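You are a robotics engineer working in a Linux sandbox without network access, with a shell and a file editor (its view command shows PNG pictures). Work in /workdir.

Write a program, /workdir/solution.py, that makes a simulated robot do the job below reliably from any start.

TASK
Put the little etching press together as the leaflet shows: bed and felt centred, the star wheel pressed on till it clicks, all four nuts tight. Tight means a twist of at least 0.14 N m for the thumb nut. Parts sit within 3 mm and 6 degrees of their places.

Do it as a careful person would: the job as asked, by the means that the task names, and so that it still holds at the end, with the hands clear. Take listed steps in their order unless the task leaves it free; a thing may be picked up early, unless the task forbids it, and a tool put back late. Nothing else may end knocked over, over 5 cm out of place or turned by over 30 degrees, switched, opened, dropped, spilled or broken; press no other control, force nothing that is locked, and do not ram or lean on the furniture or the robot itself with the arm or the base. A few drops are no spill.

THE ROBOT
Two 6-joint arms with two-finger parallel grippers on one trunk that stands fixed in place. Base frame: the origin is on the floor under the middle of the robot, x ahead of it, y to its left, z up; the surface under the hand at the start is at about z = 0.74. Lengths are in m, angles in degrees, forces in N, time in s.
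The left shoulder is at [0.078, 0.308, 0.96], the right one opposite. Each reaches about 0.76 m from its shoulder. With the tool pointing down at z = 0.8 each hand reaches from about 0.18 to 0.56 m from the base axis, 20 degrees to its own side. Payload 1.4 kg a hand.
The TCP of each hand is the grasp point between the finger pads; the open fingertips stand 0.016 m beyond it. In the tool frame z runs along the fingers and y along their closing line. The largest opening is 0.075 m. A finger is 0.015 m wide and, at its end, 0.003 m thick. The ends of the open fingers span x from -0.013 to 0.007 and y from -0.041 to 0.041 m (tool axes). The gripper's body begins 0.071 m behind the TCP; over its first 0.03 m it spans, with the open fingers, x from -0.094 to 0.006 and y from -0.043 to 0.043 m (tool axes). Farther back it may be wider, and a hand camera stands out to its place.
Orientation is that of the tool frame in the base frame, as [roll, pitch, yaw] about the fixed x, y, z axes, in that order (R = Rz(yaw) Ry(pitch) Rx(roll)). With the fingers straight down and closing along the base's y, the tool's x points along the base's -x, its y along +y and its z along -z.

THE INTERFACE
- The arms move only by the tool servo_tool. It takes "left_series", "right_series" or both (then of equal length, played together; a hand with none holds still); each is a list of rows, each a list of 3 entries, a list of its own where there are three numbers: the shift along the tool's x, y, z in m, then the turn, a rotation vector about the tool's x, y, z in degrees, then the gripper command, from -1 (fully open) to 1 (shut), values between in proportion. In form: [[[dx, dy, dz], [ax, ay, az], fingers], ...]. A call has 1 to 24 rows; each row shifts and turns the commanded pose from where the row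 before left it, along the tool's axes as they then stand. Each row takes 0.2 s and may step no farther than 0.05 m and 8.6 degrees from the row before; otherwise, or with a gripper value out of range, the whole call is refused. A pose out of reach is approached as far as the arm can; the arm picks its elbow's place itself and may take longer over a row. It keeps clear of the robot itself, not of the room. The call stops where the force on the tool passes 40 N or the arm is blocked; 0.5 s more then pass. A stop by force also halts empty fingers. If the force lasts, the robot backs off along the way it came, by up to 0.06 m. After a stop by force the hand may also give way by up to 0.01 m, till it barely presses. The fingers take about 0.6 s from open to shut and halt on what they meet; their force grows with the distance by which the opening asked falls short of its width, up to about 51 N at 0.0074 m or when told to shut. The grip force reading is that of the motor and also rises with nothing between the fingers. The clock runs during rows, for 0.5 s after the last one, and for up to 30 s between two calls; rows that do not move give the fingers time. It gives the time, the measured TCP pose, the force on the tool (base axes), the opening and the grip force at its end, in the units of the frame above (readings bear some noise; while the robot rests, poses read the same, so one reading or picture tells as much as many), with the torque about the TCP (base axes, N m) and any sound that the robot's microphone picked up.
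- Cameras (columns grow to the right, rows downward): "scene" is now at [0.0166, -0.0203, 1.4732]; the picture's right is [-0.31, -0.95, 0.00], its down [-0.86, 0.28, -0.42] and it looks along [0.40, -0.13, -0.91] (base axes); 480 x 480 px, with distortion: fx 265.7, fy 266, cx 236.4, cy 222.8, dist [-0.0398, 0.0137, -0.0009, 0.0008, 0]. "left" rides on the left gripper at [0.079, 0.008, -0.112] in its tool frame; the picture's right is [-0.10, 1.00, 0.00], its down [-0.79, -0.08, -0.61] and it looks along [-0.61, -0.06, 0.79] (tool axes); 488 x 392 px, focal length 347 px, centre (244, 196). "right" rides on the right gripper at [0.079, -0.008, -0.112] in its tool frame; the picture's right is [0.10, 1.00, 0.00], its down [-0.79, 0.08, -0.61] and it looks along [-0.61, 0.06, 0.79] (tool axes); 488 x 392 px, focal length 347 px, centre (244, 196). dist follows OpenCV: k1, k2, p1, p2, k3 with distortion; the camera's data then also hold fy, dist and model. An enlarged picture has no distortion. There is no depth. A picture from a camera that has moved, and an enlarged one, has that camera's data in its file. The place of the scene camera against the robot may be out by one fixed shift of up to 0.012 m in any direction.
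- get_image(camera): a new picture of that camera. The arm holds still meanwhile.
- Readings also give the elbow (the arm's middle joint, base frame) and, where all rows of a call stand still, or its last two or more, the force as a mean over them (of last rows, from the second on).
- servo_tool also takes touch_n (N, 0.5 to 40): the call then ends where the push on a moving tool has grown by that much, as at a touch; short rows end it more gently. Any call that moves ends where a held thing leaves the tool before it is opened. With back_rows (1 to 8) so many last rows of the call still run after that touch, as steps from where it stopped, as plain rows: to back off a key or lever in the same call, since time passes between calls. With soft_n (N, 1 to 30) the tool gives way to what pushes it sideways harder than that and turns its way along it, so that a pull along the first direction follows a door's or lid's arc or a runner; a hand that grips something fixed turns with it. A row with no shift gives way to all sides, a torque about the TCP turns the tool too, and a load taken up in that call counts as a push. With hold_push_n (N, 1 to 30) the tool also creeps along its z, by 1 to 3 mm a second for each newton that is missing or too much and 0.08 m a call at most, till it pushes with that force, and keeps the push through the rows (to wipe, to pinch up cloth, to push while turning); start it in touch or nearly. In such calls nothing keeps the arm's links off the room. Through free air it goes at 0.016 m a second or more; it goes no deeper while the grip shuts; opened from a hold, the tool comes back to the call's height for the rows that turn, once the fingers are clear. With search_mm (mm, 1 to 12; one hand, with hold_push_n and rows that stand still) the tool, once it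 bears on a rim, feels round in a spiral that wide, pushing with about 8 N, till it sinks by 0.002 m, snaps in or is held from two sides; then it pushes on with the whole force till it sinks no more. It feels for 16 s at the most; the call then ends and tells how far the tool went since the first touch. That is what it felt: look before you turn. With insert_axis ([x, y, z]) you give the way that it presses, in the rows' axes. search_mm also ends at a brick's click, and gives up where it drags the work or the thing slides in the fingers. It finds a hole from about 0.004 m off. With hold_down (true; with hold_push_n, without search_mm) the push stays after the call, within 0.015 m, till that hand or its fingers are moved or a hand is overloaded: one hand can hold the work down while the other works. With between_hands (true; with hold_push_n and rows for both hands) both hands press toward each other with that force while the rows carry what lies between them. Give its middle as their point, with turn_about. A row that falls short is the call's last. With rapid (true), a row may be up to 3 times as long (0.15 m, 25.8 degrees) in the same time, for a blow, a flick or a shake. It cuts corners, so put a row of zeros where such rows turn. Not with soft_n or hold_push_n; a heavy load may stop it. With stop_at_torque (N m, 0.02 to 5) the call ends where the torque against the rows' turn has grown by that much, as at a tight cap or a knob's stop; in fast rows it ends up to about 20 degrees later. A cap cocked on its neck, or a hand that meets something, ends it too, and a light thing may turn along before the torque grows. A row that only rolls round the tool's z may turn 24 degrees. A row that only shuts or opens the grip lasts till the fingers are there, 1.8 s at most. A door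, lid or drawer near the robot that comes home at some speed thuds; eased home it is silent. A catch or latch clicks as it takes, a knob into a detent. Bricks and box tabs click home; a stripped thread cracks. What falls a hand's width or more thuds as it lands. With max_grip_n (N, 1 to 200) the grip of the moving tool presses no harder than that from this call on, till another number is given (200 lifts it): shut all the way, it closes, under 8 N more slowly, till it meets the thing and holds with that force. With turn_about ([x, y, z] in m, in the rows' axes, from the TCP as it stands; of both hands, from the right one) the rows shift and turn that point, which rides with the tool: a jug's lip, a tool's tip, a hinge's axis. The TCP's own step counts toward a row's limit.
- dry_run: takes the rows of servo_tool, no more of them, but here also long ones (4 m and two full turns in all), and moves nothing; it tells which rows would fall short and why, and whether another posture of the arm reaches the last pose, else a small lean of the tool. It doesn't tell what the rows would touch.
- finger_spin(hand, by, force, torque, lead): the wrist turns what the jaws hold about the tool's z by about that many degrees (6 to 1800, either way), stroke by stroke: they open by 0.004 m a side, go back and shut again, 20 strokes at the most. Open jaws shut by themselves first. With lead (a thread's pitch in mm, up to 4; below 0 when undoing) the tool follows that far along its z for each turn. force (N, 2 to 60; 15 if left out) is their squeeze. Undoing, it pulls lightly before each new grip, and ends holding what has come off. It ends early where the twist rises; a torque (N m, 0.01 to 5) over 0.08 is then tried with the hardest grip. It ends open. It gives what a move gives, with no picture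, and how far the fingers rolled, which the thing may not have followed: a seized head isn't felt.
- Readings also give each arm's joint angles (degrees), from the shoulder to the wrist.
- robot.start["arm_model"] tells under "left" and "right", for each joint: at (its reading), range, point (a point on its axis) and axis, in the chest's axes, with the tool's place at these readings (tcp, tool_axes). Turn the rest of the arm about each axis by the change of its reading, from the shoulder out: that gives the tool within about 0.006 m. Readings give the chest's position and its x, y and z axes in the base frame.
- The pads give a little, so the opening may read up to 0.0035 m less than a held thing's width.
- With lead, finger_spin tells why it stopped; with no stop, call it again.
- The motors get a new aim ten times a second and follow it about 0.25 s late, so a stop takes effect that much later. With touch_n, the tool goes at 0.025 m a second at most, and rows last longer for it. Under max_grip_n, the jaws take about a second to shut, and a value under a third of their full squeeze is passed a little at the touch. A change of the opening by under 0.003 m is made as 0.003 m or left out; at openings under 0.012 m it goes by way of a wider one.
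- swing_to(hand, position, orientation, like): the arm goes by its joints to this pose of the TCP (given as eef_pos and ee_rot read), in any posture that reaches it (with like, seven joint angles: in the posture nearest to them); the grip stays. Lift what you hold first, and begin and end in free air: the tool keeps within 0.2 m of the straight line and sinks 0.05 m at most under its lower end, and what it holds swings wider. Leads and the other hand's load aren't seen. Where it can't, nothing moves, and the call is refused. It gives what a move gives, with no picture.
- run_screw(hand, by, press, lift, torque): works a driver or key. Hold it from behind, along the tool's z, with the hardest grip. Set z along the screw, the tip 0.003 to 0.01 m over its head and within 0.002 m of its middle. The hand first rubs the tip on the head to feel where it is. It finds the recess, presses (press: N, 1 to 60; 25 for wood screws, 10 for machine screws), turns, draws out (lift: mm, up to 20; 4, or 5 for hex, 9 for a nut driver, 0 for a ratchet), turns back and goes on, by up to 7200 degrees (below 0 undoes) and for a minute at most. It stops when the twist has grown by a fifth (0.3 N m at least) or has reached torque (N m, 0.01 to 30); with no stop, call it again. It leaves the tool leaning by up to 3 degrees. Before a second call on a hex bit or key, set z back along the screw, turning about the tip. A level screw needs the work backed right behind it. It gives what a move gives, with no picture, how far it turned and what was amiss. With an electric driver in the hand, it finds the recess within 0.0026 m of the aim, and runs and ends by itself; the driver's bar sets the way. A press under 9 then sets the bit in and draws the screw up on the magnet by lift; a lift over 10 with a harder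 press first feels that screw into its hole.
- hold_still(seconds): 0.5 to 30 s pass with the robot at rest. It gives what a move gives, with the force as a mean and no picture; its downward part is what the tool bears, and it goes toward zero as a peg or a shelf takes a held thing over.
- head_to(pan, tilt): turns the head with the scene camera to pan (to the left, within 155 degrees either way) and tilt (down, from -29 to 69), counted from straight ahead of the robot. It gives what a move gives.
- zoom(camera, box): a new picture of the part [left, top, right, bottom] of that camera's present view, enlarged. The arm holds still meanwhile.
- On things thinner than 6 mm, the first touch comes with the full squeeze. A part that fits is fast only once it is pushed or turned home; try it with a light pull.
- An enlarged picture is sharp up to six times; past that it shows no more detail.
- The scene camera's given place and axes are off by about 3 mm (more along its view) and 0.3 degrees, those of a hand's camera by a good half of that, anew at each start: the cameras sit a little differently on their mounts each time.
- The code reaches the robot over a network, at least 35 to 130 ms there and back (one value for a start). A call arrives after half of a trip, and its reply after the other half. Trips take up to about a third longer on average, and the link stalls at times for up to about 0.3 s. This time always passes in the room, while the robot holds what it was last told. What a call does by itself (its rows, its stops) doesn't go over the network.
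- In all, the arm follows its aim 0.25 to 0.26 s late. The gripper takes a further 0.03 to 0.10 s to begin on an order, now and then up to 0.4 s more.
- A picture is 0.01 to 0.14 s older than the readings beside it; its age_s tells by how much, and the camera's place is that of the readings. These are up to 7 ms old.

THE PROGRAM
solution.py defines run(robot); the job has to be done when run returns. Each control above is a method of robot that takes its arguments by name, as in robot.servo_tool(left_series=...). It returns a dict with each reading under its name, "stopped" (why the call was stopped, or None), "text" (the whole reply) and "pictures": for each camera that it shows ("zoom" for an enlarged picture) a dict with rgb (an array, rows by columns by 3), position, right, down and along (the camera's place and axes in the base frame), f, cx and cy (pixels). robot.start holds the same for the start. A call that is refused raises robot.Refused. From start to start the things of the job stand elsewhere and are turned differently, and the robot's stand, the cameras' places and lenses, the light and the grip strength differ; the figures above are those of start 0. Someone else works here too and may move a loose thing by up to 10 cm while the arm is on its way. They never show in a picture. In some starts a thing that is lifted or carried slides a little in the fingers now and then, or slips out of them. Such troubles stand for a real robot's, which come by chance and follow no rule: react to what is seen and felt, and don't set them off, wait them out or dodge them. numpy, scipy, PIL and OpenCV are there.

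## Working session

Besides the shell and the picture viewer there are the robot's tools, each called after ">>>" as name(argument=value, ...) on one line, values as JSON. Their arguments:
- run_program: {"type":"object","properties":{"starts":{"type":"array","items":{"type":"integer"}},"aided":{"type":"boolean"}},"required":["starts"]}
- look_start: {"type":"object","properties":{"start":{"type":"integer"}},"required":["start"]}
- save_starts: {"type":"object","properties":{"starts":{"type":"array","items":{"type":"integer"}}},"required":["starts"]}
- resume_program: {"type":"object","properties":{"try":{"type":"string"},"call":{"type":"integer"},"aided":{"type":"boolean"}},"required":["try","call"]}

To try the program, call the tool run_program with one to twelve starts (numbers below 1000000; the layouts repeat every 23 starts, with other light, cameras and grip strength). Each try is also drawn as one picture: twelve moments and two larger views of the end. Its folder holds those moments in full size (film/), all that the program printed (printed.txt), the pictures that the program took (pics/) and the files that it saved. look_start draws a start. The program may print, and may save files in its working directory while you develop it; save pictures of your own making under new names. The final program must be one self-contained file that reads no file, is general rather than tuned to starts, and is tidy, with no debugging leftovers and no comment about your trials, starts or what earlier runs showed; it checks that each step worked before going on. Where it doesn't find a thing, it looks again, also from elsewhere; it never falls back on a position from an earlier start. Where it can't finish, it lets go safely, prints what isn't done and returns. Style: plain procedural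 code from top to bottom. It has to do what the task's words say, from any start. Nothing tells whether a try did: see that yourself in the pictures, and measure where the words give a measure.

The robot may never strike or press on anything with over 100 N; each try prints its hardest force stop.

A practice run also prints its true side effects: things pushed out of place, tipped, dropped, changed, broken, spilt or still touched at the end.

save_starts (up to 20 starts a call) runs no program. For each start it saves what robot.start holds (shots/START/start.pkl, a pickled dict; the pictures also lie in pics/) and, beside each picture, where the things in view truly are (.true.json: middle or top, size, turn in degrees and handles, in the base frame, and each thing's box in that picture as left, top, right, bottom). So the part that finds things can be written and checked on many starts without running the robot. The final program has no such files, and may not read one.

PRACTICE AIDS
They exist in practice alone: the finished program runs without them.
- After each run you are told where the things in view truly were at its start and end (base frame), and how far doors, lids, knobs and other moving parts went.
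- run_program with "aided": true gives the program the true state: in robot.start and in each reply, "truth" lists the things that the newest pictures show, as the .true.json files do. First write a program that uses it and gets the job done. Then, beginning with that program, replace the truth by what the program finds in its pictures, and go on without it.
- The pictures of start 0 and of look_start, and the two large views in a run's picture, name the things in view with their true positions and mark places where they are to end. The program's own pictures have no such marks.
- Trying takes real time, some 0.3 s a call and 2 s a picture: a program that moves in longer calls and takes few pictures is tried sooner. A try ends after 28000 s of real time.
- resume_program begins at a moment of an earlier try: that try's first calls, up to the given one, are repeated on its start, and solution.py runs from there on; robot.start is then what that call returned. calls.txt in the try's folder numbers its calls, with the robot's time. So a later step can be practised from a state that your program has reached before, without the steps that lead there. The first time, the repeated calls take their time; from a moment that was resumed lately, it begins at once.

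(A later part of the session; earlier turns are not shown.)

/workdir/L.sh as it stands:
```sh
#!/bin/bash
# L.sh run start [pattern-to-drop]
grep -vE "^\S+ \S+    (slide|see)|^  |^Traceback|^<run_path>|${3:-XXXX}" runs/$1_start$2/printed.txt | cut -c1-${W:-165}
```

```bash
cd /workdir; W=190 ./L.sh 033 12 | grep -n "stroke\|TROUBLE\|Trouble\|END" | head -120
```

```text
500:[914 t1558] TROUBLE no way to turn a nut ['attempt', 'tighten', 'screw', 'stroke_for']
501:Trouble: no way to turn a nut
504:[925 t1592] stroke 0 None [0.04 0.1  0.03] [-6.3  2.2  0.9] open 22.9 [-0.5  2.5  0.8  0.6  0.1 -1.2] h 7.98
506:[929 t1603] stroke 1 None [0.12 0.06 0.1 ] [-2.7  2.8  0.1] open 22.6 [-0.5 -0.9  1.7 -0.8  0.5 -1.9] h 7.41
508:[933 t1614] stroke 2 None [0.05 0.11 0.04] [-5.4  2.2 -0.1] open 22.6 [-1.  -1.   1.1 -0.6  0.1 -1.5] h 6.93
510:[937 t1624] stroke 3 None [0.11 0.09 0.12] [-3.9  2.2 -0.1] open 22.9 [-0.6 -0.6  1.4 -0.7  0.5 -1.8] h 6.54
512:[940 t1634] stroke 4 None [0.09 0.08 0.06] [-5.5  2.   0.6] open 22.9 [-0.5  0.1  1.  -0.3  0.4 -2.1] h 6.29
514:[943 t1643] stroke 5 None [0.12 0.11 0.08] [-4.5  1.6 -0.1] open 22.6 [-1.  -0.4  0.7 -0.3 -0.2 -2.1] h 5.85
516:[947 t1654] stroke 6 None [0.19 0.06 0.07] [-6.1  1.4 -4.3] open 22.9 [-1.1 -2.   2.3 -0.9  1.2 -1.6] h 5.56
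518:[951 t1665] stroke 7 None [ 0.01 -0.01  0.08] [-3.7  3.5 -0.1] open 22.6 [ 0.3  1.1  2.8 -0.2 -0.4 -1.2] h 5.21
520:[955 t1676] stroke 8 None [0.12 0.04 0.08] [-4.5  0.9 -0.3] open 22.9 [-1.  -1.9  1.3 -0.6  0.6 -1.8] h 4.84
522:[959 t1686] stroke 9 None [0.07 0.09 0.09] [-3.5  2.2 -0.3] open 22.9 [-0.2  1.3  1.3 -0.4 -0.1 -1.5] h 4.56
524:[963 t1697] stroke 10 None [ 0.11 -0.01  0.08] [-6.1  2.1 -2.5] open 22.9 [-1.4 -1.8  2.4 -1.1  0.7 -1.6] h 4.24
526:[967 t1708] stroke 11 None [0.07 0.06 0.07] [-4.3  2.  -0.4] open 22.9 [-0.6  0.3  2.5 -0.3  0.4 -1.8] h 3.86
528:[971 t1718] stroke 12 None [0.06 0.08 0.08] [-2.1  2.2 -1. ] open 22.9 [-0.7 -0.9  1.9 -0.8 -0.2 -2.1] h 3.55
530:[974 t1728] stroke 13 None [0.11 0.08 0.04] [-5.6  1.7 -0.3] open 22.9 [-0.6 -0.1  2.4 -0.8  0.3 -2. ] h 3.21
532:[977 t1737] stroke 14 None [0.08 0.05 0.09] [-6.2  1.4 -0.1] open 22.9 [-0.9 -0.1  1.3 -0.6  0.1 -1.8] h 2.89
534:[980 t1747] stroke 15 None [0.08 0.06 0.07] [-5.4  0.9 -0.7] open 22.9 [-0.9 -0.7  2.6 -0.3  0.4 -1.9] h 2.57
536:[983 t1756] stroke 16 None [0.08 0.08 0.07] [-3.8  2.  -0.6] open 22.6 [-0.5 -0.1 -0.3 -0.7  0.1 -2.2] h 2.24
538:[986 t1766] stroke 17 None [0.   0.03 0.16] [-4.5  1.1 -0.1] open 23.1 [-0.1  1.8 -0.2 -0.1 -0.2 -2.2] h 1.90
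540:[989 t1776] stroke 18 None [0.01 0.01 0.17] [-5.8  2.1  0.1] open 23.1 [-0.4  0.1 -0.1 -0.2 -0.2 -2.4] h 1.66
542:[992 t1785] stroke 19 None [0.05 0.   0.18] [-4.4  0.6 -0.8] open 23.1 [-0.6 -0.1 -0.1 -0.7  0.2 -2.5] h 1.72
544:[995 t1796] stroke 20 None [0.06 0.02 0.17] [-2.1 -0.2 -0.1] open 23.1 [-0.4 -0.1  0.5 -0.4  0.2 -2.3] h 1.71
546:[998 t1806] stroke 21 None [0.01 0.02 0.21] [-1.7 -1.1 -0.8] open 22.9 [-0.4  1.1  0.3 -0.  -0.1 -2.3] h 1.68
548:[1001 t1816] stroke 22 None [0.04 0.01 0.19] [-1.3 -1.7 -0.2] open 22.9 [-0.3  1.3  0.5 -0.4  0.1 -2.5] h 1.67
550:[1004 t1825] stroke 23 None [0.02 0.02 0.14] [-1.7 -0.5 -0.4] open 23.1 [-0.2  1.3 -0.8  0.2  0.1 -2. ] h 1.70
552:[1007 t1835] stroke 24 None [0.03 0.02 0.15] [-5.7  2.1 -0.5] open 22.9 [-0.5  0.5  0.3 -0.4 -0.2 -2.3] h 1.70
554:[1010 t1844] stroke 25 None [ 0.03 -0.02  0.19] [-4.7  1.6 -2.8] open 22.9 [-0.3  0.   0.7 -0.4  0.3 -2.4] h 1.69
556:[1013 t1854] stroke 26 None [0.07 0.01 0.18] [-3.2 -0.5  0.8] open 22.9 [-0.2  1.1  0.4  0.3  0.  -1.9] h 1.69
558:[1016 t1864] stroke 27 None [0.02 0.03 0.17] [-6.   1.9  0.3] open 22.9 [-0.1  1.9  0.7 -0.1 -0.  -2.3] h 1.72
560:[1019 t1876] stroke 28 None [0.05 0.   0.19] [-3.5  1.6  0. ] open 22.9 [-0.6 -2.   0.4 -1.   0.  -2.2] h 1.68
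562:[1022 t1885] stroke 29 None [0.06 0.02 0.18] [-5.3  2.3  0.1] open 22.9 [-0.6 -0.9 -0.  -0.6  0.1 -2.5] h 1.69
564:[1025 t1895] stroke 30 None [0.02 0.03 0.22] [-5.3  1.7  0.6] open 22.9 [-0.7 -0.5  0.2 -0.4 -0.2 -2.5] h 1.72
566:[1028 t1905] stroke 31 None [ 0.01 -0.02  0.14] [-4.6  2.   0.2] open 23.1 [-0.5 -0.4  0.1 -0.3  0.1 -2.1] h 1.69
568:[1031 t1914] stroke 32 None [0.04 0.03 0.16] [-5.1  1.5 -0.2] open 22.9 [-0.5  0.7  0.5  0.1  0.1 -2.2] h 1.74
570:[1034 t1924] stroke 33 None [0.04 0.06 0.18] [-5.   2.5  0.2] open 22.9 [-0.3  0.7  0.2 -0.1  0.2 -2.1] h 1.72
572:[1037 t1934] stroke 34 None [-0.01  0.03  0.13] [-2.4  0.  -1.7] open 23.1 [-0.4  0.1 -0.9 -0.1  0.1 -2.1] h 1.69
574:[1041 t1946] stroke 35 None [0.06 0.   0.19] [-1.6  0.1 -0.1] open 22.9 [-0.6 -1.9  1.2 -1.   0.5 -2.2] h 1.72
576:[1044 t1956] stroke 36 None [0.05 0.01 0.17] [ 0.2 -2.7  0.2] open 22.9 [-0.2  1.4 -0.4 -0.1  0.1 -2.4] h 1.72
578:[1047 t1966] stroke 37 None [0.06 0.02 0.22] [-5.9  2.   0.6] open 22.9 [-0.6  0.6 -0.2 -0.2 -0.2 -2.5] h 1.75
580:[1050 t1975] stroke 38 None [0.04 0.05 0.24] [-3.7  1.7  0. ] open 22.9 [-0.4 -1.   0.7 -0.5  0.4 -2.6] h 1.75
582:[1053 t1985] stroke 39 None [0.04 0.03 0.17] [-4.8  2.   0.5] open 22.9 [-0.3  1.1  0.4 -0.  -0.  -2.4] h 1.74
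584:[1056 t1995] stroke 40 None [ 0.05 -0.03  0.15] [-5.6  2.1  0.4] open 22.9 [-0.9 -0.1  0.1 -0.4 -0.1 -2.3] h 1.72
586:[1060 t2006] stroke 41 None [0.   0.06 0.18] [-5.2  1.7 -1.5] open 22.9 [-0.4  1.8  1.1  0.1 -0.2 -1.8] h 1.74
588:[1064 t2016] stroke 42 None [ 0.06 -0.02  0.19] [-4.6  1.5 -0.5] open 22.9 [-0.1  1.8  0.2 -0.  -0.1 -1.9] h 1.78
590:[1068 t2028] stroke 43 None [0.02 0.   0.21] [-5.3  1.8  0.9] open 22.9 [-0.7  0.   0.9 -0.2  0.  -1.9] h 1.79
592:[1071 t2038] stroke 44 None [0.08 0.01 0.16] [-5.  1.  0.] open 22.9 [-0.5  1.4  0.6  0.2 -0.2 -2.4] h 1.76
594:[1074 t2048] stroke 45 None [0.06 0.   0.21] [-5.   2.8  0. ] open 22.9 [-0.8 -2.4  1.3 -1.   0.3 -2.4] h 1.82
596:[1077 t2058] stroke 46 None [0.05 0.05 0.16] [-4.8  1.1  0.6] open 22.9 [-0.4  0.9  0.5 -0.2  0.1 -2.1] h 1.80
598:[1080 t2068] stroke 47 None [0.05 0.06 0.19] [-3.1 -1.   0. ] open 22.9 [-0.5  0.6 -0.3 -0.2 -0.4 -2.5] h 1.80
600:[1083 t2078] stroke 48 None [0.03 0.06 0.2 ] [-5.1  2.2  0. ] open 22.9 [-0.1  1.9  0.4  0.2  0.  -2.2] h 1.81
602:[1086 t2087] stroke 49 None [0.   0.05 0.17] [-4.6  1.1  0.4] open 22.9 [-0.1  1.8  0.1  0.4 -0.  -2.3] h 1.83
604:[1090 t2099] stroke 50 None [ 0.04 -0.01  0.2 ] [-5.8  2.4 -4.5] open 22.9 [-0.7  0.5  0.9 -0.2  0.1 -2.1] h 1.83
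606:[1094 t2111] stroke 51 None [0.02 0.03 0.22] [-5.4  1.9  0.4] open 22.9 [-0.4  0.3  0.9 -0.3  0.1 -2. ] h 1.82
608:[1097 t2120] stroke 52 None [0.06 0.01 0.2 ] [-1.4 -0.8 -1. ] open 22.9 [ 0.   1.1  0.2 -0.3  0.  -2.5] h 1.81
610:[1101 t2132] stroke 53 None [0.03 0.06 0.18] [-4.9  2.  -4.5] open 22.9 [-0.3  0.3 -0.1 -0.1  0.8 -2.1] h 1.86
612:[1105 t2144] stroke 54 None [0.07 0.02 0.18] [-5.3  1.8  0.2] open 22.9 [-0.4  0.3  1.7 -0.3 -0.3 -2.1] h 1.82
614:[1108 t2153] stroke 55 None [0.01 0.03 0.2 ] [-5.3  1.7 -0.3] open 22.9 [-0.4  1.8  0.8  0.1 -0.4 -2.3] h 1.87
616:[1111 t2163] stroke 56 None [0.02 0.03 0.18] [-5.1  2.5 -0.3] open 22.9 [-0.5  0.6  1.  -0.5 -0.2 -2.4] h 1.87
618:[1115 t2174] stroke 57 None [0.03 0.03 0.19] [-5.5  2.2 -4.5] open 22.9 [-0.5 -0.7 -0.3 -0.4  0.2 -2.1] h 1.86
620:[1119 t2185] stroke 58 None [0.06 0.03 0.18] [-5.6  0.8 -0.7] open 22.9 [-0.6  0.1  0.5 -0.2  0.3 -2.2] h 1.91
622:[1123 t2196] stroke 59 None [0.08 0.04 0.19] [-5.   2.2 -4.1] open 22.9 [-0.4  0.3  0.9 -0.1  0.  -2. ] h 1.85
625:[1133 t2217] stroke 0 None [ 0.08 -0.03  0.07] [-2.5  0.5  0.7] open 23.1 [-1.4 -0.1 -0.1 -0.6  0.3 -0.8] h 8.42
627:[1137 t2226] stroke 1 None [0.05 0.03 0.06] [-3.6  1.9  0. ] open 23.1 [-1.3 -0.6  1.  -0.5  0.1 -2. ] h 7.66
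629:[1140 t2234] stroke 2 None [0.03 0.03 0.09] [-4.5  3.1 -0.2] open 22.9 [-1.2 -0.3  0.7 -0.5  0.1 -2.1] h 7.24
631:[1144 t2243] stroke 3 None [0.1  0.1  0.03] [-5.2  3.5 -1.9] open 22.9 [-1.5 -1.2  0.8 -0.7  0.5 -1.6] h 6.99
633:[1148 t2252] stroke 4 None [0.11 0.09 0.09] [-3.5  3.4 -0.3] open 22.9 [-1.2 -1.3  1.8 -0.3  0.4 -2.1] h 6.82
635:[1152 t2261] stroke 5 None [0.1  0.09 0.08] [-4.4  4.1  1.2] open 22.9 [-1.4 -0.8  0.4 -0.5  0.2 -2. ] h 6.50
637:[1156 t2270] stroke 6 None [0.1  0.04 0.06] [-4.5  3.4 -1.9] open 22.9 [-1.8 -2.1  3.8 -1.4  0.8 -1.7] h 6.29
639:[1160 t2279] stroke 7 None [0.03 0.07 0.08] [-5.4  3.3  0.1] open 22.9 [-1.2 -0.8  0.9 -0.5  0.2 -1.9] h 6.10
641:[1163 t2287] stroke 8 None [0.04 0.01 0.08] [ 0.3 -0.2  0.7] open 22.9 [-1.  -0.9  0.1 -0.6  0.5 -2.4] h 5.71
643:[1166 t2295] stroke 9 None [0.05 0.04 0.08] [-5.7  1.8 -0.1] open 22.9 [-1.3 -0.2  1.  -0.3  0.1 -2.1] h 5.58
645:[1169 t2303] stroke 10 None [0.04 0.06 0.1 ] [-4.7  3.4 -0.1] open 22.9 [-1.4 -1.1  0.5 -0.6  0.3 -1.8] h 5.45
647:[1173 t2312] stroke 11 None [0.09 0.   0.08] [-5.   3.3  0.5] open 23.1 [-1.7 -2.9  3.7 -1.   0.9 -2. ] h 5.06
649:[1177 t2322] stroke 12 None [0.09 0.02 0.05] [-4.9  2.1  0.4] open 23.1 [-1.4 -0.3  1.1 -0.6  0.4 -1.4] h 4.84
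651:[1180 t2330] stroke 13 None [0.04 0.09 0.05] [-0.5 -1.   0.8] open 23.1 [-1.2 -0.1 -0.2 -0.1 -0.2 -2.2] h 4.55
653:[1183 t2338] stroke 14 None [0.01 0.06 0.05] [-2.   1.3  0.2] open 23.1 [-1.   0.4  0.6 -0.2  0.4 -2. ] h 4.50
655:[1187 t2347] stroke 15 None [0.04 0.08 0.05] [-3.9  3.  -0.1] open 23.1 [-1.3  0.1  1.  -0.4  0.6 -1.9] h 4.00
657:[1190 t2355] stroke 16 None [0.05 0.03 0.05] [-4.3  2.4 -0.1] open 23.4 [-1.2 -0.   0.9 -0.1  0.6 -1.9] h 3.80
659:[1193 t2364] stroke 17 None [0.07 0.01 0.09] [-4.8  4.   0.7] open 23.1 [-1.5 -0.6  0.6 -0.2  0.4 -2. ] h 3.56
661:[1196 t2372] stroke 18 None [0.   0.04 0.07] [-4.2  2.9 -0.2] open 22.9 [-1.3 -1.1  0.2 -0.6  0.4 -1.9] h 3.30
663:[1199 t2380] stroke 19 None [0.06 0.01 0.08] [-5.   2.6 -2.8] open 22.9 [-1.9 -1.1  2.6 -0.5  0.4 -1.6] h 3.07
665:[1203 t2389] stroke 20 None [-0.05  0.02  0.07] [-4.6  4.3  0. ] open 22.9 [-1.7 -1.6  1.7 -0.6  0.4 -2. ] h 2.95
667:[1206 t2397] stroke 21 None [0.05 0.12 0.06] [-4.   2.7 -0.6] open 22.9 [-1.6 -1.4  1.6 -0.3 -0.1 -1.9] h 2.63
669:[1210 t2406] stroke 22 None [0.15 0.07 0.09] [-3.   3.3 -0.3] open 22.9 [-1.5 -1.5  1.8 -1.   0.7 -1.7] h 2.41
671:[1213 t2414] stroke 23 None [0.1  0.11 0.06] [-3.1  3.6  0.6] open 22.9 [-1.3 -1.2  0.2 -0.7  0.4 -2.4] h 2.06
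673:[1216 t2422] stroke 24 None [0.07 0.09 0.07] [-4.9  2.7  0.1] open 22.9 [-1.5 -1.   1.1 -0.6  0.6 -2. ] h 1.83
675:[1219 t2430] stroke 25 None [0.03 0.06 0.06] [-5.1  4.  -0.5] open 22.9 [-1.6 -1.2  0.6 -0.3  0.1 -2.2] h 1.55
677:[1222 t2438] stroke 26 None [0.08 0.07 0.17] [-4.1  2.9 -0.1] open 22.9 [-1.2 -1.1  0.4 -0.1  0.3 -2.7] h 1.42
679:[1225 t2446] stroke 27 None [0.04 0.01 0.22] [-3.9  2.7 -0.4] open 22.9 [-1.2 -0.2  0.8 -0.3 -0.1 -2.5] h 1.37
681:[1228 t2454] stroke 28 None [0.05 0.01 0.27] [-4.1  3.5  0. ] open 22.9 [-1.2 -1.2  0.5 -0.5  0.1 -2.8] h 1.32
683:[1231 t2462] stroke 29 None [0.04 0.   0.18] [-5.   3.3 -0.2] open 22.9 [-1.2 -0.5  0.6 -0.  -0.1 -2.7] h 1.31
685:[1234 t2470] stroke 30 None [-0.01 -0.05  0.2 ] [-3.8  4.   0. ] open 22.9 [-1.3 -0.4  0.8 -0.7  0.4 -2.4] h 2.10
687:[1237 t2478] stroke 31 None [0.03 0.02 0.21] [-4.7  3.   0. ] open 22.9 [-0.8  0.2  0.4 -0.5  0.1 -2.8] h 1.51
689:[1240 t2486] stroke 32 None [ 0.01 -0.03  0.26] [-4.5  3.6  0.2] open 22.9 [-1.  -0.3  0.7 -0.4  0.3 -2.8] h 1.27
691:[1243 t2494] stroke 33 None [0.03 0.02 0.2 ] [-5.2  4.  -0.3] open 22.9 [-1.4 -0.6  0.1 -0.2 -0.1 -2.5] h 1.25
693:[1246 t2502] stroke 34 None [ 0.   -0.02  0.22] [-5.2  3.1 -0.1] open 22.9 [-1.3 -0.9  0.5 -0.1  0.2 -2.5] h 1.24
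695:[1249 t2510] stroke 35 None [0.03 0.02 0.29] [-4.4  4.   0.1] open 22.9 [-1.  -1.1  0.4 -0.2  0.3 -3. ] h 1.23
697:[1252 t2518] stroke 36 None [ 0.03 -0.01  0.19] [-4.6  3.4  0. ] open 22.9 [-0.8  0.5 -0.  -0.5  0.1 -2.7] h 1.73
699:[1256 t2527] stroke 37 None [0.   0.   0.21] [-6.3  3.   0.1] open 22.9 [-0.9  3.8  1.8  0.2  0.1 -2. ] h 1.30
701:[1260 t2537] stroke 38 None [0.05 0.05 0.23] [-7.   2.2 -0.4] open 23.1 [-1.2  0.6  2.3  0.1  0.  -2.4] h 1.33
703:[1264 t2548] stroke 39 None [ 0.01 -0.03  0.24] [-5.   3.1 -0.3] open 22.9 [-0.8  0.6  0.7 -0.5  0.4 -2.3] h 1.85
705:[1267 t2556] stroke 40 None [0.02 0.   0.23] [-4.3  3.3  0.6] open 22.9 [-1.1 -0.2  0.5 -0.3  0.6 -2.4] h 1.32
707:[1270 t2564] stroke 41 None [0.04 0.03 0.26] [-4.3  3.5 -0.1] open 22.9 [-1.4 -1.5  0.5 -0.6 -0.1 -2.6] h 1.36
709:[1273 t2572] stroke 42 None [0.06 0.03 0.22] [-4.7  2.6  0.3] open 22.9 [-1.3 -0.6 -0.2 -0.6  0.4 -2.6] h 1.30
711:[1277 t2581] stroke 43 None [0.04 0.05 0.22] [-4.5  3.4  0.1] open 22.9 [-1.1  0.6  1.   0.  -0.2 -2.6] h 1.14
713:[1280 t2589] stroke 44 None [ 0.05 -0.02  0.22] [-4.8  3.1  0.1] open 22.9 [-1.2  0.7  0.7 -0.4  0.2 -2.9] h 1.08
715:[1283 t2597] stroke 45 None [0.02 0.04 0.21] [-3.3  3.1  0.2] open 22.9 [-1.  -1.4  0.4 -0.5  0.2 -3. ] h 1.16
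717:[1286 t2605] stroke 46 None [ 0.   -0.06  0.24] [-5.2  3.7  0.6] open 22.9 [-1.7 -1.2  0.4 -0.5  0.1 -2.7] h 1.18
719:[1290 t2615] stroke 47 None [0.02 0.01 0.2 ] [-4.9  3.7 -0.1] open 22.9 [-1.  -0.1  0.7 -0.2  0.1 -2.4] h 1.30
721:[1293 t2623] stroke 48 None [0.06 0.06 0.25] [-3.2  1.  -0.9] open 22.9 [-1.2 -1.1  0.3 -0.7  0.3 -2.7] h 1.66
723:[1296 t2633] stroke 49 None [ 0.02 -0.04  0.19] [-5.3  3.5  0.1] open 22.9 [-1.6 -0.3  0.4 -0.4  0.  -2.5] h 1.32
726:[1300 t2644] stroke 50 STOP [-0.04  0.01  0.03] [-1.2  1.5 -1. ] open 0.5 [ -2.7 -15.7   1.2  -3.5   0.8  -2. ] h 1.33
740:[1312 t2669] stroke 0 None [0.04 0.08 0.07] [-2.3  1.1  0.6] open 23.1 [-0.2  0.5 -0.4 -0.3  0.7 -0.4] h 7.59
745:[1316 t2679] stroke 1 None [0.04 0.02 0.04] [-4.   2.4  1. ] open 23.1 [-0.9 -0.1  0.4 -0.5  0.2 -1.4] h 7.14
749:[1319 t2689] stroke 2 None [0.03 0.02 0.04] [-3.5  2.1  0. ] open 23.1 [-0.6  0.5  1.8 -0.6  0.5 -1.8] h 6.91
753:[1322 t2699] stroke 3 None [0.08 0.06 0.03] [ 0.9 -1.5  0.5] open 23.4 [-0.9 -1.4  1.1 -0.7  0.5 -2.1] h 6.61
757:[1325 t2709] stroke 4 None [0.09 0.05 0.06] [-3.5  2.2 -0.2] open 23.4 [-0.9 -0.8  0.8 -0.7  0.6 -1.7] h 6.21
762:[1329 t2719] stroke 5 None [0.11 0.04 0.08] [-2.4  3.5  1.1] open 23.4 [-0.6 -1.5  1.3 -0.7  1.2 -1.6] h 5.96
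767:[1333 t2730] stroke 6 None [0.09 0.02 0.08] [-4.3  2.   0.3] open 23.4 [-0.8 -1.3  1.1 -0.7  0.5 -1.8] h 5.59
```

```bash
cd /workdir; cat dev/aid.py; ls runs/033_start12 | grep -v '^v_' | head -40; cat dev/ck.py
```

```text
import pickle,time,os,sys
np.set_printoptions(precision=2,suppress=True,linewidth=200)
NAMES={'press base':'base','side cheek':'cheek','guide roller':'guide','long drive roller':'drive','star wheel':'wheel','press bed':'bed','press felt':'felt','black top roller':'top','pressure block':'block','bridge bar':'bridge','thumb nut':'nut'}
def draw(view,shape,T,things=(),k=1.0,img=None,col=(255,0,255)):
    if img is None: img=cv2.resize(view.rgb,None,fx=k,fy=k,interpolation=cv2.INTER_CUBIC)
    for u,v in edge_samples(shape,T,view,where(view.camera),things).uv*k-0.5: cv2.circle(img,(int(u*16),int(v*16)),8,col,-1,cv2.LINE_AA,4)
    return img
def sheet(ims,f,cols=2):
    h=max(i.shape[0] for i in ims);w=max(i.shape[1] for i in ims);M=np.zeros((h*((len(ims)+cols-1)//cols),w*cols,3),np.uint8)
    for k,i in enumerate(ims): M[k//cols*h:k//cols*h+i.shape[0],k%cols*w:k%cols*w+i.shape[1]]=i
    cv2.imwrite(f,M[...,::-1])

# ---- development logging
world.shots=[];world.calls=0
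def log(*a):
    print(f"[{world.calls} t{world.now:.0f}]",*a,flush=True)
world.now=0;world.truth={}
class Spy:
    def __init__(s,r): s.r=r;s.start=r.start;s.Refused=r.Refused
    def __getattr__(s,n):
        def f(**k):
            r=getattr(s.r,n)(**k);world.calls+=1;world.now=r.get('time',world.now)
            for t in r.get('truth') or []: world.truth[t['name'],t.get('id',tuple(np.round(t['centre'],2)))]=t
            if r.get('truth'): world.newest=r['truth']
            if r.get('stopped'): log('  STOP',n,r['stopped'].split('; the commanded')[0].replace('the force on the tool changed by as much as was asked','touch'))
            keys=('right joints allow','left joints allow','time:','left_','right_','chest','head pan','stopped')
            extra=[l for l in r['text'].split('\n') if l.strip() and not l.startswith(keys)]
            if n!='zoom' and extra: log('  TEXT',n,' | '.join(extra)[:400])
            return r
        return f
def snap(view,name,parts=None,k=None):
    img=None;k=k or 1.0
    img=cv2.resize(view.rgb,None,fx=k,fy=k,interpolation=cv2.INTER_CUBIC)
    for p in parts or [p for p in world.parts if p.found]:
        if (apply(inverse(where(view.camera))@where(p),p.shape.corners)[:,2]>20).all(): draw(view,p.shape,where(p),screens(p,view),k,img)
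    cv2.putText(img,name,(4,16),0,.55,(255,255,0),2)
    cv2.imwrite(f'v_{world.calls:04d}_{name.replace(" ","_")}.jpg',img[...,::-1],[1,88])
def off_truth(p):
    c=spot(where(p),(p.shape.low+p.shape.high)/2);ts=[t for t in getattr(world,'newest',[]) if NAMES.get(t['name'])==p.kind]
    if not ts: return ''
    return min((c-np.array(t['centre'])*1000 for t in ts),key=norm).round(1)
if 'sight' in globals() and __name__!='off' and 'lib' not in sys.modules:
    _sight=sight
    def sight(part,view,*a,**k):
        before=where(part);ok=_sight(part,view,*a,**k);f=part.last
        log('   see',view.camera.name,part.kind,ok,f'{f.score:.2f} n{f.amount:.0f}',f's{f.surprise:.1f} {f.step.round(1)}' if f.score else '',off_truth(part))
        return ok
    _look=look
    def look(camera,parts,*a,**k):
        r=_look(camera,parts,*a,**k);snap(world.view,camera.name+' '+parts[-1].kind,parts);return r
    _slide=slide
    def slide(arm,goal,*a,**k):
        r=_slide(arm,goal,*a,**k);log('   slide',arm.name,'miss',between(arm.tool,goal).round(1),'F',arm.force);return r

class Pk(pickle.Pickler):
    def persistent_id(s,o):
        if o is Record: return 'R'
        if isinstance(o,Spy): return 'robot'
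        if o is getattr(world,'view',0) or o is getattr(world,'overview',0): return 'none'
        for k,v in SHAPES.items():
            if o is v: return k
    def reducer_override(s,o):
        if isinstance(o,Record): return (Record,(),o.__dict__)
        return NotImplemented
class Up(pickle.Unpickler):
    def persistent_load(s,k): return Record if k=='R' else None if k in('robot','none') else SHAPES[k]
def save(name=''):
    with open(f'ck_{world.calls:04d}.pkl','wb') as f: Pk(f).dump(world.__dict__)
    log('checkpoint',name)
def restore(robot):
    if not os.path.exists('/workdir/dev/resume.txt') or robot.start['time']==0: return False
    t,n=open('/workdir/dev/resume.txt').read().split()
    world.__dict__.update(Up(open(f'/workdir/runs/{t}/ck_{int(n):04d}.pkl','rb')).load());world.robot=Spy(robot);world.calls0=world.calls
    log('restored',robot.start['time']);return True
def traced(name,show=None):
    f=globals()[name]
    def g(*a,**k):
        t0=time.process_time();r=f(*a,**k)
        log(name,show(r,*a,**k) if show else r,f'cpu{time.process_time()-t0:.0f}' if time.process_time()-t0>3 else '');return r
    globals()[name]=g
def P6(T): return between(np.eye(4),T).round(0)
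if 'sight' in globals() and __name__!='off' and 'lib' not in sys.modules:
    traced('better_stances',lambda r,*k:f'{[P6(T)[[0,1,5]] for T in r[:2]]}')
    traced('grip',lambda r,p,c:f'{p.kind} {c.arm.name} {r} cost {c.cost:.1f} open {c.arm.opening:.1f} hold {P6(c.hold)} lean {angle_between(c.arm.tool[:3,2],-Z):.0f}')
    traced('lower',lambda r,a,p,*k:f'{r} drop {p.drop} miss {seat_miss(a.load,p.seat).round(1)}')
    traced('line_up',lambda r,a,s,*h:f'miss {seat_miss(a.load,s).round(1)}')
    traced('together',lambda r,A,H,p,*k:f'n {len(p)} {r} '+str([(between(a.tool,p[-1]@h).round(1),a.force) for a,h in zip(A,H)]))
    traced('haul',lambda r,c,p:f'miss {between(where(world.base),p[-1]).round(1)}')
    traced('put_down',lambda r,a,T:f'{P6(T)}')
    traced('release',lambda r,a,p,n:f'{n} '+str([(q.kind,seat_miss(q,SEATS[q.kind][q.number]).round(1)) for q in mounted()][-1:]))
    traced('draw_nearer',lambda r,p:f'{r} {P6(where(p))}');traced('set_aside',lambda r,p,*k:f'{r} {p.kind}');traced('register',lambda r,p,v,f:f'{p.kind} q{f.quality:.2f} {P6(where(p))}');traced('push_in',lambda r,a,*k,**kk:f'{r and r[:60]} {k} F {a.force} T {a.torque} miss {seat_miss(a.load,world.seat_now).round(1)}')
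    traced('measure',lambda r,p,s,c:(setattr(world,'seat_now',s),f'{r} {p.kind} miss {seat_miss(p,s).round(1)} in hand {P6(p.T) if is_arm(p.on) else ""}')[1])
    traced('arrive',lambda r,a,g,u:f'{between(a.tool,g).round(1)}');traced('hold_down',lambda r,a,s:f'{r} F {a.force}')
    _nr=note_reply;world.wrench=[]
    def note_reply(reply):
        r=_nr(reply)
        world.wrench.append((world.calls,bool(reply['stopped']),[(solve(a,a.aim),a.read.copy(),a.force,a.torque) for a in world.arms]))
        return r
calls.txt
ck_0030.pkl
ck_0157.pkl
ck_0193.pkl
ck_0206.pkl
ck_0247.pkl
ck_0278.pkl
ck_0335.pkl
ck_0398.pkl
ck_0432.pkl
ck_0463.pkl
ck_0529.pkl
ck_0551.pkl
ck_0580.pkl
ck_0694.pkl
ck_0737.pkl
ck_0756.pkl
ck_0785.pkl
ck_0813.pkl
ck_0842.pkl
ck_0870.pkl
ck_0885.pkl
ck_0914.pkl
ck_2568.pkl
ck_2570.pkl
film
film.png
pics
printed.txt
solution.py
from off import *
def ck(run,n):
    import glob
    d=glob.glob(f'/workdir/runs/{run}*')[0]
    world.__dict__.update(Up(open(f'{d}/ck_{int(n):04d}.pkl','rb')).load())
```

```bash
cd /workdir; grep -n "^\[129[0-9] \|^\[130[0-9] \|^\[131[0-2] " runs/033_start12/printed.txt | cut -c1-200; grep -n "^\[9[01][0-9] \|^\[92[0-9] " runs/033_start12/printed.txt | cut -c1-200 | tail -50
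```

```text
3044:[1290 t2615] stroke 47 None [0.02 0.01 0.2 ] [-4.9  3.7 -0.1] open 22.9 [-1.  -0.1  0.7 -0.2  0.1 -2.4] h 1.30
3045:[1292 t2618]    see left base True 0.76 n27 s2.0 [-1.9  0.5  0.6  0.1  0.1  0. ] 
3046:[1292 t2618]    see left cheek False 0.00 n0  
3047:[1292 t2618]    see left cheek True 0.75 n32 s0.6 [-0.2  0.   0.3  0.  -0.  -0. ] 
3048:[1292 t2618]    see left bridge False 0.00 n0  
3049:[1292 t2618]    see left bridge True 0.80 n88 s2.1 [-0.5  0.   0.8 -0.1 -0.  -0.2] 
3050:[1292 t2618]    see left drive False 0.00 n0  
3051:[1292 t2618]    see left nut True 0.80 n193 s1.0 [ 0.5 -0.3  0.2 -0.1 -0.1 -0.3] 
3052:[1292 t2618] measure True nut miss [ 0.   0.2 -1.7  0.2 -0.1  0. ] in hand  
3053:[1293 t2623] stroke 48 None [0.06 0.06 0.25] [-3.2  1.  -0.9] open 22.9 [-1.2 -1.1  0.3 -0.7  0.3 -2.7] h 1.66
3054:[1295 t2627]    see left base True 0.71 n35 s1.0 [-0.5 -0.1  0.9  0.  -0.  -0. ] 
3055:[1295 t2627]    see left cheek False 0.87 n12 s0.5 [ 0.2  0.2 -0.2 -0.   0.   0. ] 
3056:[1295 t2627]    see left cheek True 0.79 n33 s0.4 [ 0.1 -0.  -0.3  0.  -0.  -0. ] 
3057:[1295 t2627]    see left bridge False 0.00 n0  
3058:[1295 t2627]    see left bridge True 0.81 n95 s1.8 [-0.  -0.  -0.1 -0.   0.  -0.3] 
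3059:[1295 t2627]    see left drive False 0.00 n0  
3060:[1295 t2627]    see left nut True 0.80 n193 s0.6 [-0.1  0.1 -0.3  0.1  0.   0.6] 
3061:[1295 t2627] measure True nut miss [ 0.   0.2 -1.3  0.2 -0.1  0. ] in hand  
3062:[1296 t2633] stroke 49 None [ 0.02 -0.04  0.19] [-5.3  3.5  0.1] open 22.9 [-1.6 -0.3  0.4 -0.4  0.  -2.5] h 1.32
3063:[1298 t2636]    see left base True 0.71 n33 s1.0 [-0.6  0.1  0.8  0.  -0.   0. ] 
3064:[1298 t2636]    see left cheek False 0.87 n14 s0.6 [ 0.2  0.2 -0.2 -0.   0.   0. ] 
3065:[1298 t2636]    see left cheek True 0.79 n34 s0.5 [ 0.1 -0.1 -0.2  0.  -0.  -0. ] 
3066:[1298 t2636]    see left bridge False 0.00 n0  
3067:[1298 t2636]    see left bridge True 0.83 n93 s1.5 [-0.2 -0.   0.   0.   0.  -0.2] 
3068:[1298 t2636]    see left drive False 0.00 n0  
3069:[1298 t2636]    see left nut True 0.79 n194 s0.2 [-0.2  0.1  0.1  0.1  0.1 -0.1] 
3070:[1298 t2636] measure True nut miss [ 0.   0.2 -1.3  0.2 -0.1  0. ] in hand  
3071:[1299 t2637]    slide left miss [ 0.2 -1.   1.8 -0.3 -0.3 -0.4] F [ 0.8 -2.5  0.4]
3072:[1300 t2644]   STOP servo_tool stopped in row 15 (left hand): the held thing left the tool
3073:[1300 t2644] stroke 50 STOP [-0.04  0.01  0.03] [-1.2  1.5 -1. ] open 0.5 [ -2.7 -15.7   1.2  -3.5   0.8  -2. ] h 1.33
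3074:[1301 t2647]   STOP servo_tool stopped in row 6 (left hand): the force on the tool passed its limit at 43 N (the readings are from after the stop)
3075:[1301 t2647]   TEXT servo_tool stops so far: 1, the hardest at 43 N
3076:[1302 t2647]    see left base False 0.00 n0  
3077:[1302 t2647]    see left cheek False 0.00 n0  
3078:[1302 t2647]    see left cheek True 0.77 n62 s2.8 [-1.8 -1.5 -1.9  0.   0.1 -0.2] 
3079:[1302 t2647]    see left bridge False 0.00 n0  
3080:[1302 t2647]    see left bridge True 0.77 n145 s1.4 [-1.  -2.9 -1.6  1.3  1.2 -2.2] 
3081:[1302 t2647]    see left drive False 0.00 n0  
3082:[1302 t2647]    see left nut True 0.83 n206 s1.8 [ 0.2  1.1 -0.8  0.3  0.1  0.3] 
3083:[1302 t2647] measure True nut miss [-0.2  0.1 -0.3  0.1 -0.2  0. ] in hand  
3084:[1303 t2649]   TEXT servo_tool stops so far: 1, the hardest at 43 N
3085:[1303 t2649]    slide left miss [ 2.  -0.9  4.3 -0.6 -0.9  0.3] F [-0.8  1.1 -0.9]
3086:[1304 t2652]   TEXT servo_tool stops so far: 1, the hardest at 43 N
3087:[1305 t2657]   TEXT servo_tool stops so far: 1, the hardest at 43 N
3088:[1306 t2658]   TEXT servo_tool stops so far: 1, the hardest at 43 N
3089:[1307 t2658]    see left base True 0.77 n42 s0.8 [ 0.2 -0.4 -0.8 -0.   0.  -0. ] 
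3090:[1307 t2658]    see left cheek True 0.77 n147 s2.2 [ 0.1  0.3 -0.7  0.2 -0.   0. ] 
3091:[1307 t2658]    see left cheek False 0.00 n0  
3092:[1307 t2658]    see left bridge True 0.78 n201 s0.7 [ 0.4 -0.8  0.2  2.   0.6  1.5] 
3093:[1307 t2658]    see left bridge False 0.00 n0  
3094:[1307 t2658]    see left drive False 0.00 n0  
3095:[1307 t2658]    see left nut True 0.82 n196 s1.6 [-1.2 -0.6 -0.3 -0.5  0.   0.7] 
3096:[1307 t2658] measure True nut miss [-0.   0.1 -7.6  0.3 -0.4  0. ] in hand  
3097:[1308 t2660]   TEXT servo_tool stops so far: 1, the hardest at 43 N
3098:[1308 t2660]    slide left miss [ 1.2  0.7 -1.  -0.1 -0.4 -0. ] F [ 0.9 -0.9  0.8]
3099:[1309 t2661]   TEXT servo_tool stops so far: 1, the hardest at 43 N
3100:[1309 t2661]    slide left miss [-0.3  1.3  1.8  0.2 -0.1 -0.3] F [ 1.3 -3.4  0.6]
3101:[1310 t2663]   TEXT servo_tool stops so far: 1, the hardest at 43 N
3102:[1310 t2663]    slide left miss [-0.4 -1.4  1.4 -0.1  0.1 -0.4] F [ 1.8 -4.4  1.8]
3103:[1311 t2664]   TEXT servo_tool stops so far: 1, the hardest at 43 N
3104:[1311 t2664]    slide left miss [-1.7  0.5 -0.9  0.3  0.4 -0.3] F [-1.3  1.6 -1.2]
3105:[1312 t2669]   TEXT servo_tool stops so far: 1, the hardest at 43 N
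3106:[1312 t2669] stroke 0 None [0.04 0.08 0.07] [-2.3  1.1  0.6] open 23.1 [-0.2  0.5 -0.4 -0.3  0.7 -0.4] h 7.59
1992:[909 t1550]    see scene cheek True 0.77 n153 s1.0 [ 0.5 -0.1 -1.   0.1  0.1  0.1] 
1993:[909 t1550]    see scene bridge True 0.80 n66 s1.3 [ 0.7 -0.2 -0.6  0.1  0.1  0.2] 
1994:[909 t1550]    see scene bridge True 0.80 n38 s1.7 [ 2.5 -1.1 -4.7  0.2  0.1  0.3] 
1995:[909 t1550]    see scene drive False 0.00 n0  
1996:[909 t1550]    see scene nut True 0.83 n60 s1.2 [-0.6  0.5  0.8  0.2 -0.3  0. ] 
1997:[909 t1550] measure True nut miss [ 0.1  0.6 -8.6 -0.  -0.2  0. ] in hand [ -1.   0.  12. 166. -69.  -0.] 
1998:[909 t1550] lower True drop 9.0 miss [ 0.1  0.6 -8.6 -0.  -0.2  0. ] 
1999:[912 t1558]    slide right miss [-0.7 -0.5  2.4  0.  -0.  -0. ] F [ 0.9 -0.2 -1.3]
2000:[913 t1558]    see right base True 0.83 n61 s1.2 [ 0.9  0.6 -0.2  0.1 -0.1  0. ] 
2001:[913 t1558]    see right cheek False 0.00 n0  
2002:[913 t1558]    see right cheek True 0.77 n157 s3.1 [-0.5 -0.5 -1.4 -0.1  0.   0.4] 
2003:[913 t1558]    see right bridge False 0.00 n0  
2004:[913 t1558]    see right bridge True 0.81 n209 s0.7 [-0.4 -0.1 -0.2  2.5  0.9  0. ] 
2005:[913 t1558]    see right drive False 0.00 n0  
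2006:[913 t1558]    see right nut True 0.83 n200 s2.7 [-0.4  0.5  0.5  0.2  0.1 -5.5] 
2007:[914 t1558]    see scene base True 0.74 n556 s2.0 [-2.8  0.1  5.2  0.   0.2 -0.1] 
2008:[914 t1558]    see scene cheek True 0.81 n101 s0.8 [ 2.6 -0.  -5.1  0.1  0.  -0. ] 
2009:[914 t1558]    see scene cheek True 0.81 n168 s1.3 [-0.   0.2  0.3  0.1  0.1  0. ] 
2010:[914 t1558]    see scene bridge True 0.81 n102 s1.4 [-0.2 -0.3  1.   0.2  0.   0.2] 
2011:[914 t1558]    see scene bridge True 0.84 n42 s0.6 [ 2.2 -0.9 -4.2  0.1  0.1  0. ] 
2012:[914 t1558]    see scene drive False 0.68 n15 s0.7 [-1.6  0.4  2.8 -0.1 -0.1 -0. ] 
2013:[914 t1558]    see scene nut True 0.83 n37 s0.9 [-0.5 -0.3  1.  -0.   0.1 -0. ] 
2014:[914 t1558] measure True nut miss [ 0.2  0.2  0.4 -0.  -0.2  0. ] in hand  
2015:[914 t1558] release 3 [('nut', array([ 0.2,  0.2, -7.4, -0. , -0.2,  0. ]))] 
2016:[914 t1558] checkpoint nut
2017:[914 t1558] TROUBLE no way to turn a nut ['attempt', 'tighten', 'screw', 'stroke_for']
2019:[914 t1558] checkpoint trouble?
2020:[920 t1582]    see left base True 0.63 n46 s1.9 [ 0.5  0.2  1.9  0.  -0.2  0. ] 
2021:[920 t1582]    see left cheek True 0.80 n42 s1.2 [-0.1  0.   0.5 -0.1  0.  -0.1] 
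2022:[920 t1582]    see left cheek False 0.00 n0  
2023:[920 t1582]    see left bridge True 0.79 n154 s3.2 [ 2.   0.4 -1.7 -0.2 -0.2  0.4] 
2024:[920 t1582]    see left bridge False 0.00 n0  
2025:[920 t1582]    see left drive False 0.00 n0  
2026:[920 t1582]    see left nut True 0.82 n193 s1.1 [-0.1  0.3 -0.1  0.  -0.1 -0.1] 
2027:[920 t1582] measure True nut miss [-0.1  0.1 -8.   0.1 -0.4  0. ] in hand  
2028:[921 t1584]    slide left miss [-0.5  0.7 -2.7  0.5  0.   0.2] F [ 1.7 -1.9  1. ]
2029:[922 t1585]    slide left miss [-1.2 -0.2 -0.   0.1  0.5 -0.1] F [-2.9  4.7 -1.2]
2030:[923 t1586]    slide left miss [-0.4 -1.2 -1.7 -0.2  0.2 -0.3] F [ 0.6 -0.8  1.8]
2031:[924 t1587]    slide left miss [-1.  -0.6  0.  -0.3  0.1 -0.3] F [-0.9  1.9  0.3]
2032:[925 t1592] stroke 0 None [0.04 0.1  0.03] [-6.3  2.2  0.9] open 22.9 [-0.5  2.5  0.8  0.6  0.1 -1.2] h 7.98
2033:[927 t1597]    see left base True 0.77 n27 s1.5 [-0.5 -1.1  0.3 -0.1  0.  -0.1] 
2034:[927 t1597]    see left cheek True 0.78 n43 s1.0 [ 0.5  0.2 -1.   0.   0.  -0. ] 
2035:[927 t1597]    see left cheek False 0.00 n0  
2036:[927 t1597]    see left bridge True 0.81 n174 s1.1 [ 2.   0.8 -1.9 -0.8  0.  -0.9] 
2037:[927 t1597]    see left bridge False 0.00 n0  
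2038:[927 t1597]    see left drive False 0.00 n0  
2039:[927 t1597]    see left nut True 0.82 n198 s1.4 [-0.2 -0.3 -0.6  0.1 -0.2  3.2] 
2040:[927 t1597] measure True nut miss [-0.2  0.1 -7.4 -0.  -0.3  0. ] in hand  
2041:[928 t1598]    slide left miss [-0.2  0.3  0.4  0.1 -0.2 -0.1] F [-2.8  4.  -1.6]
2042:[929 t1603] stroke 1 None [0.12 0.06 0.1 ] [-2.7  2.8  0.1] open 22.6 [-0.5 -0.9  1.7 -0.8  0.5 -1.9] h 7.41
```

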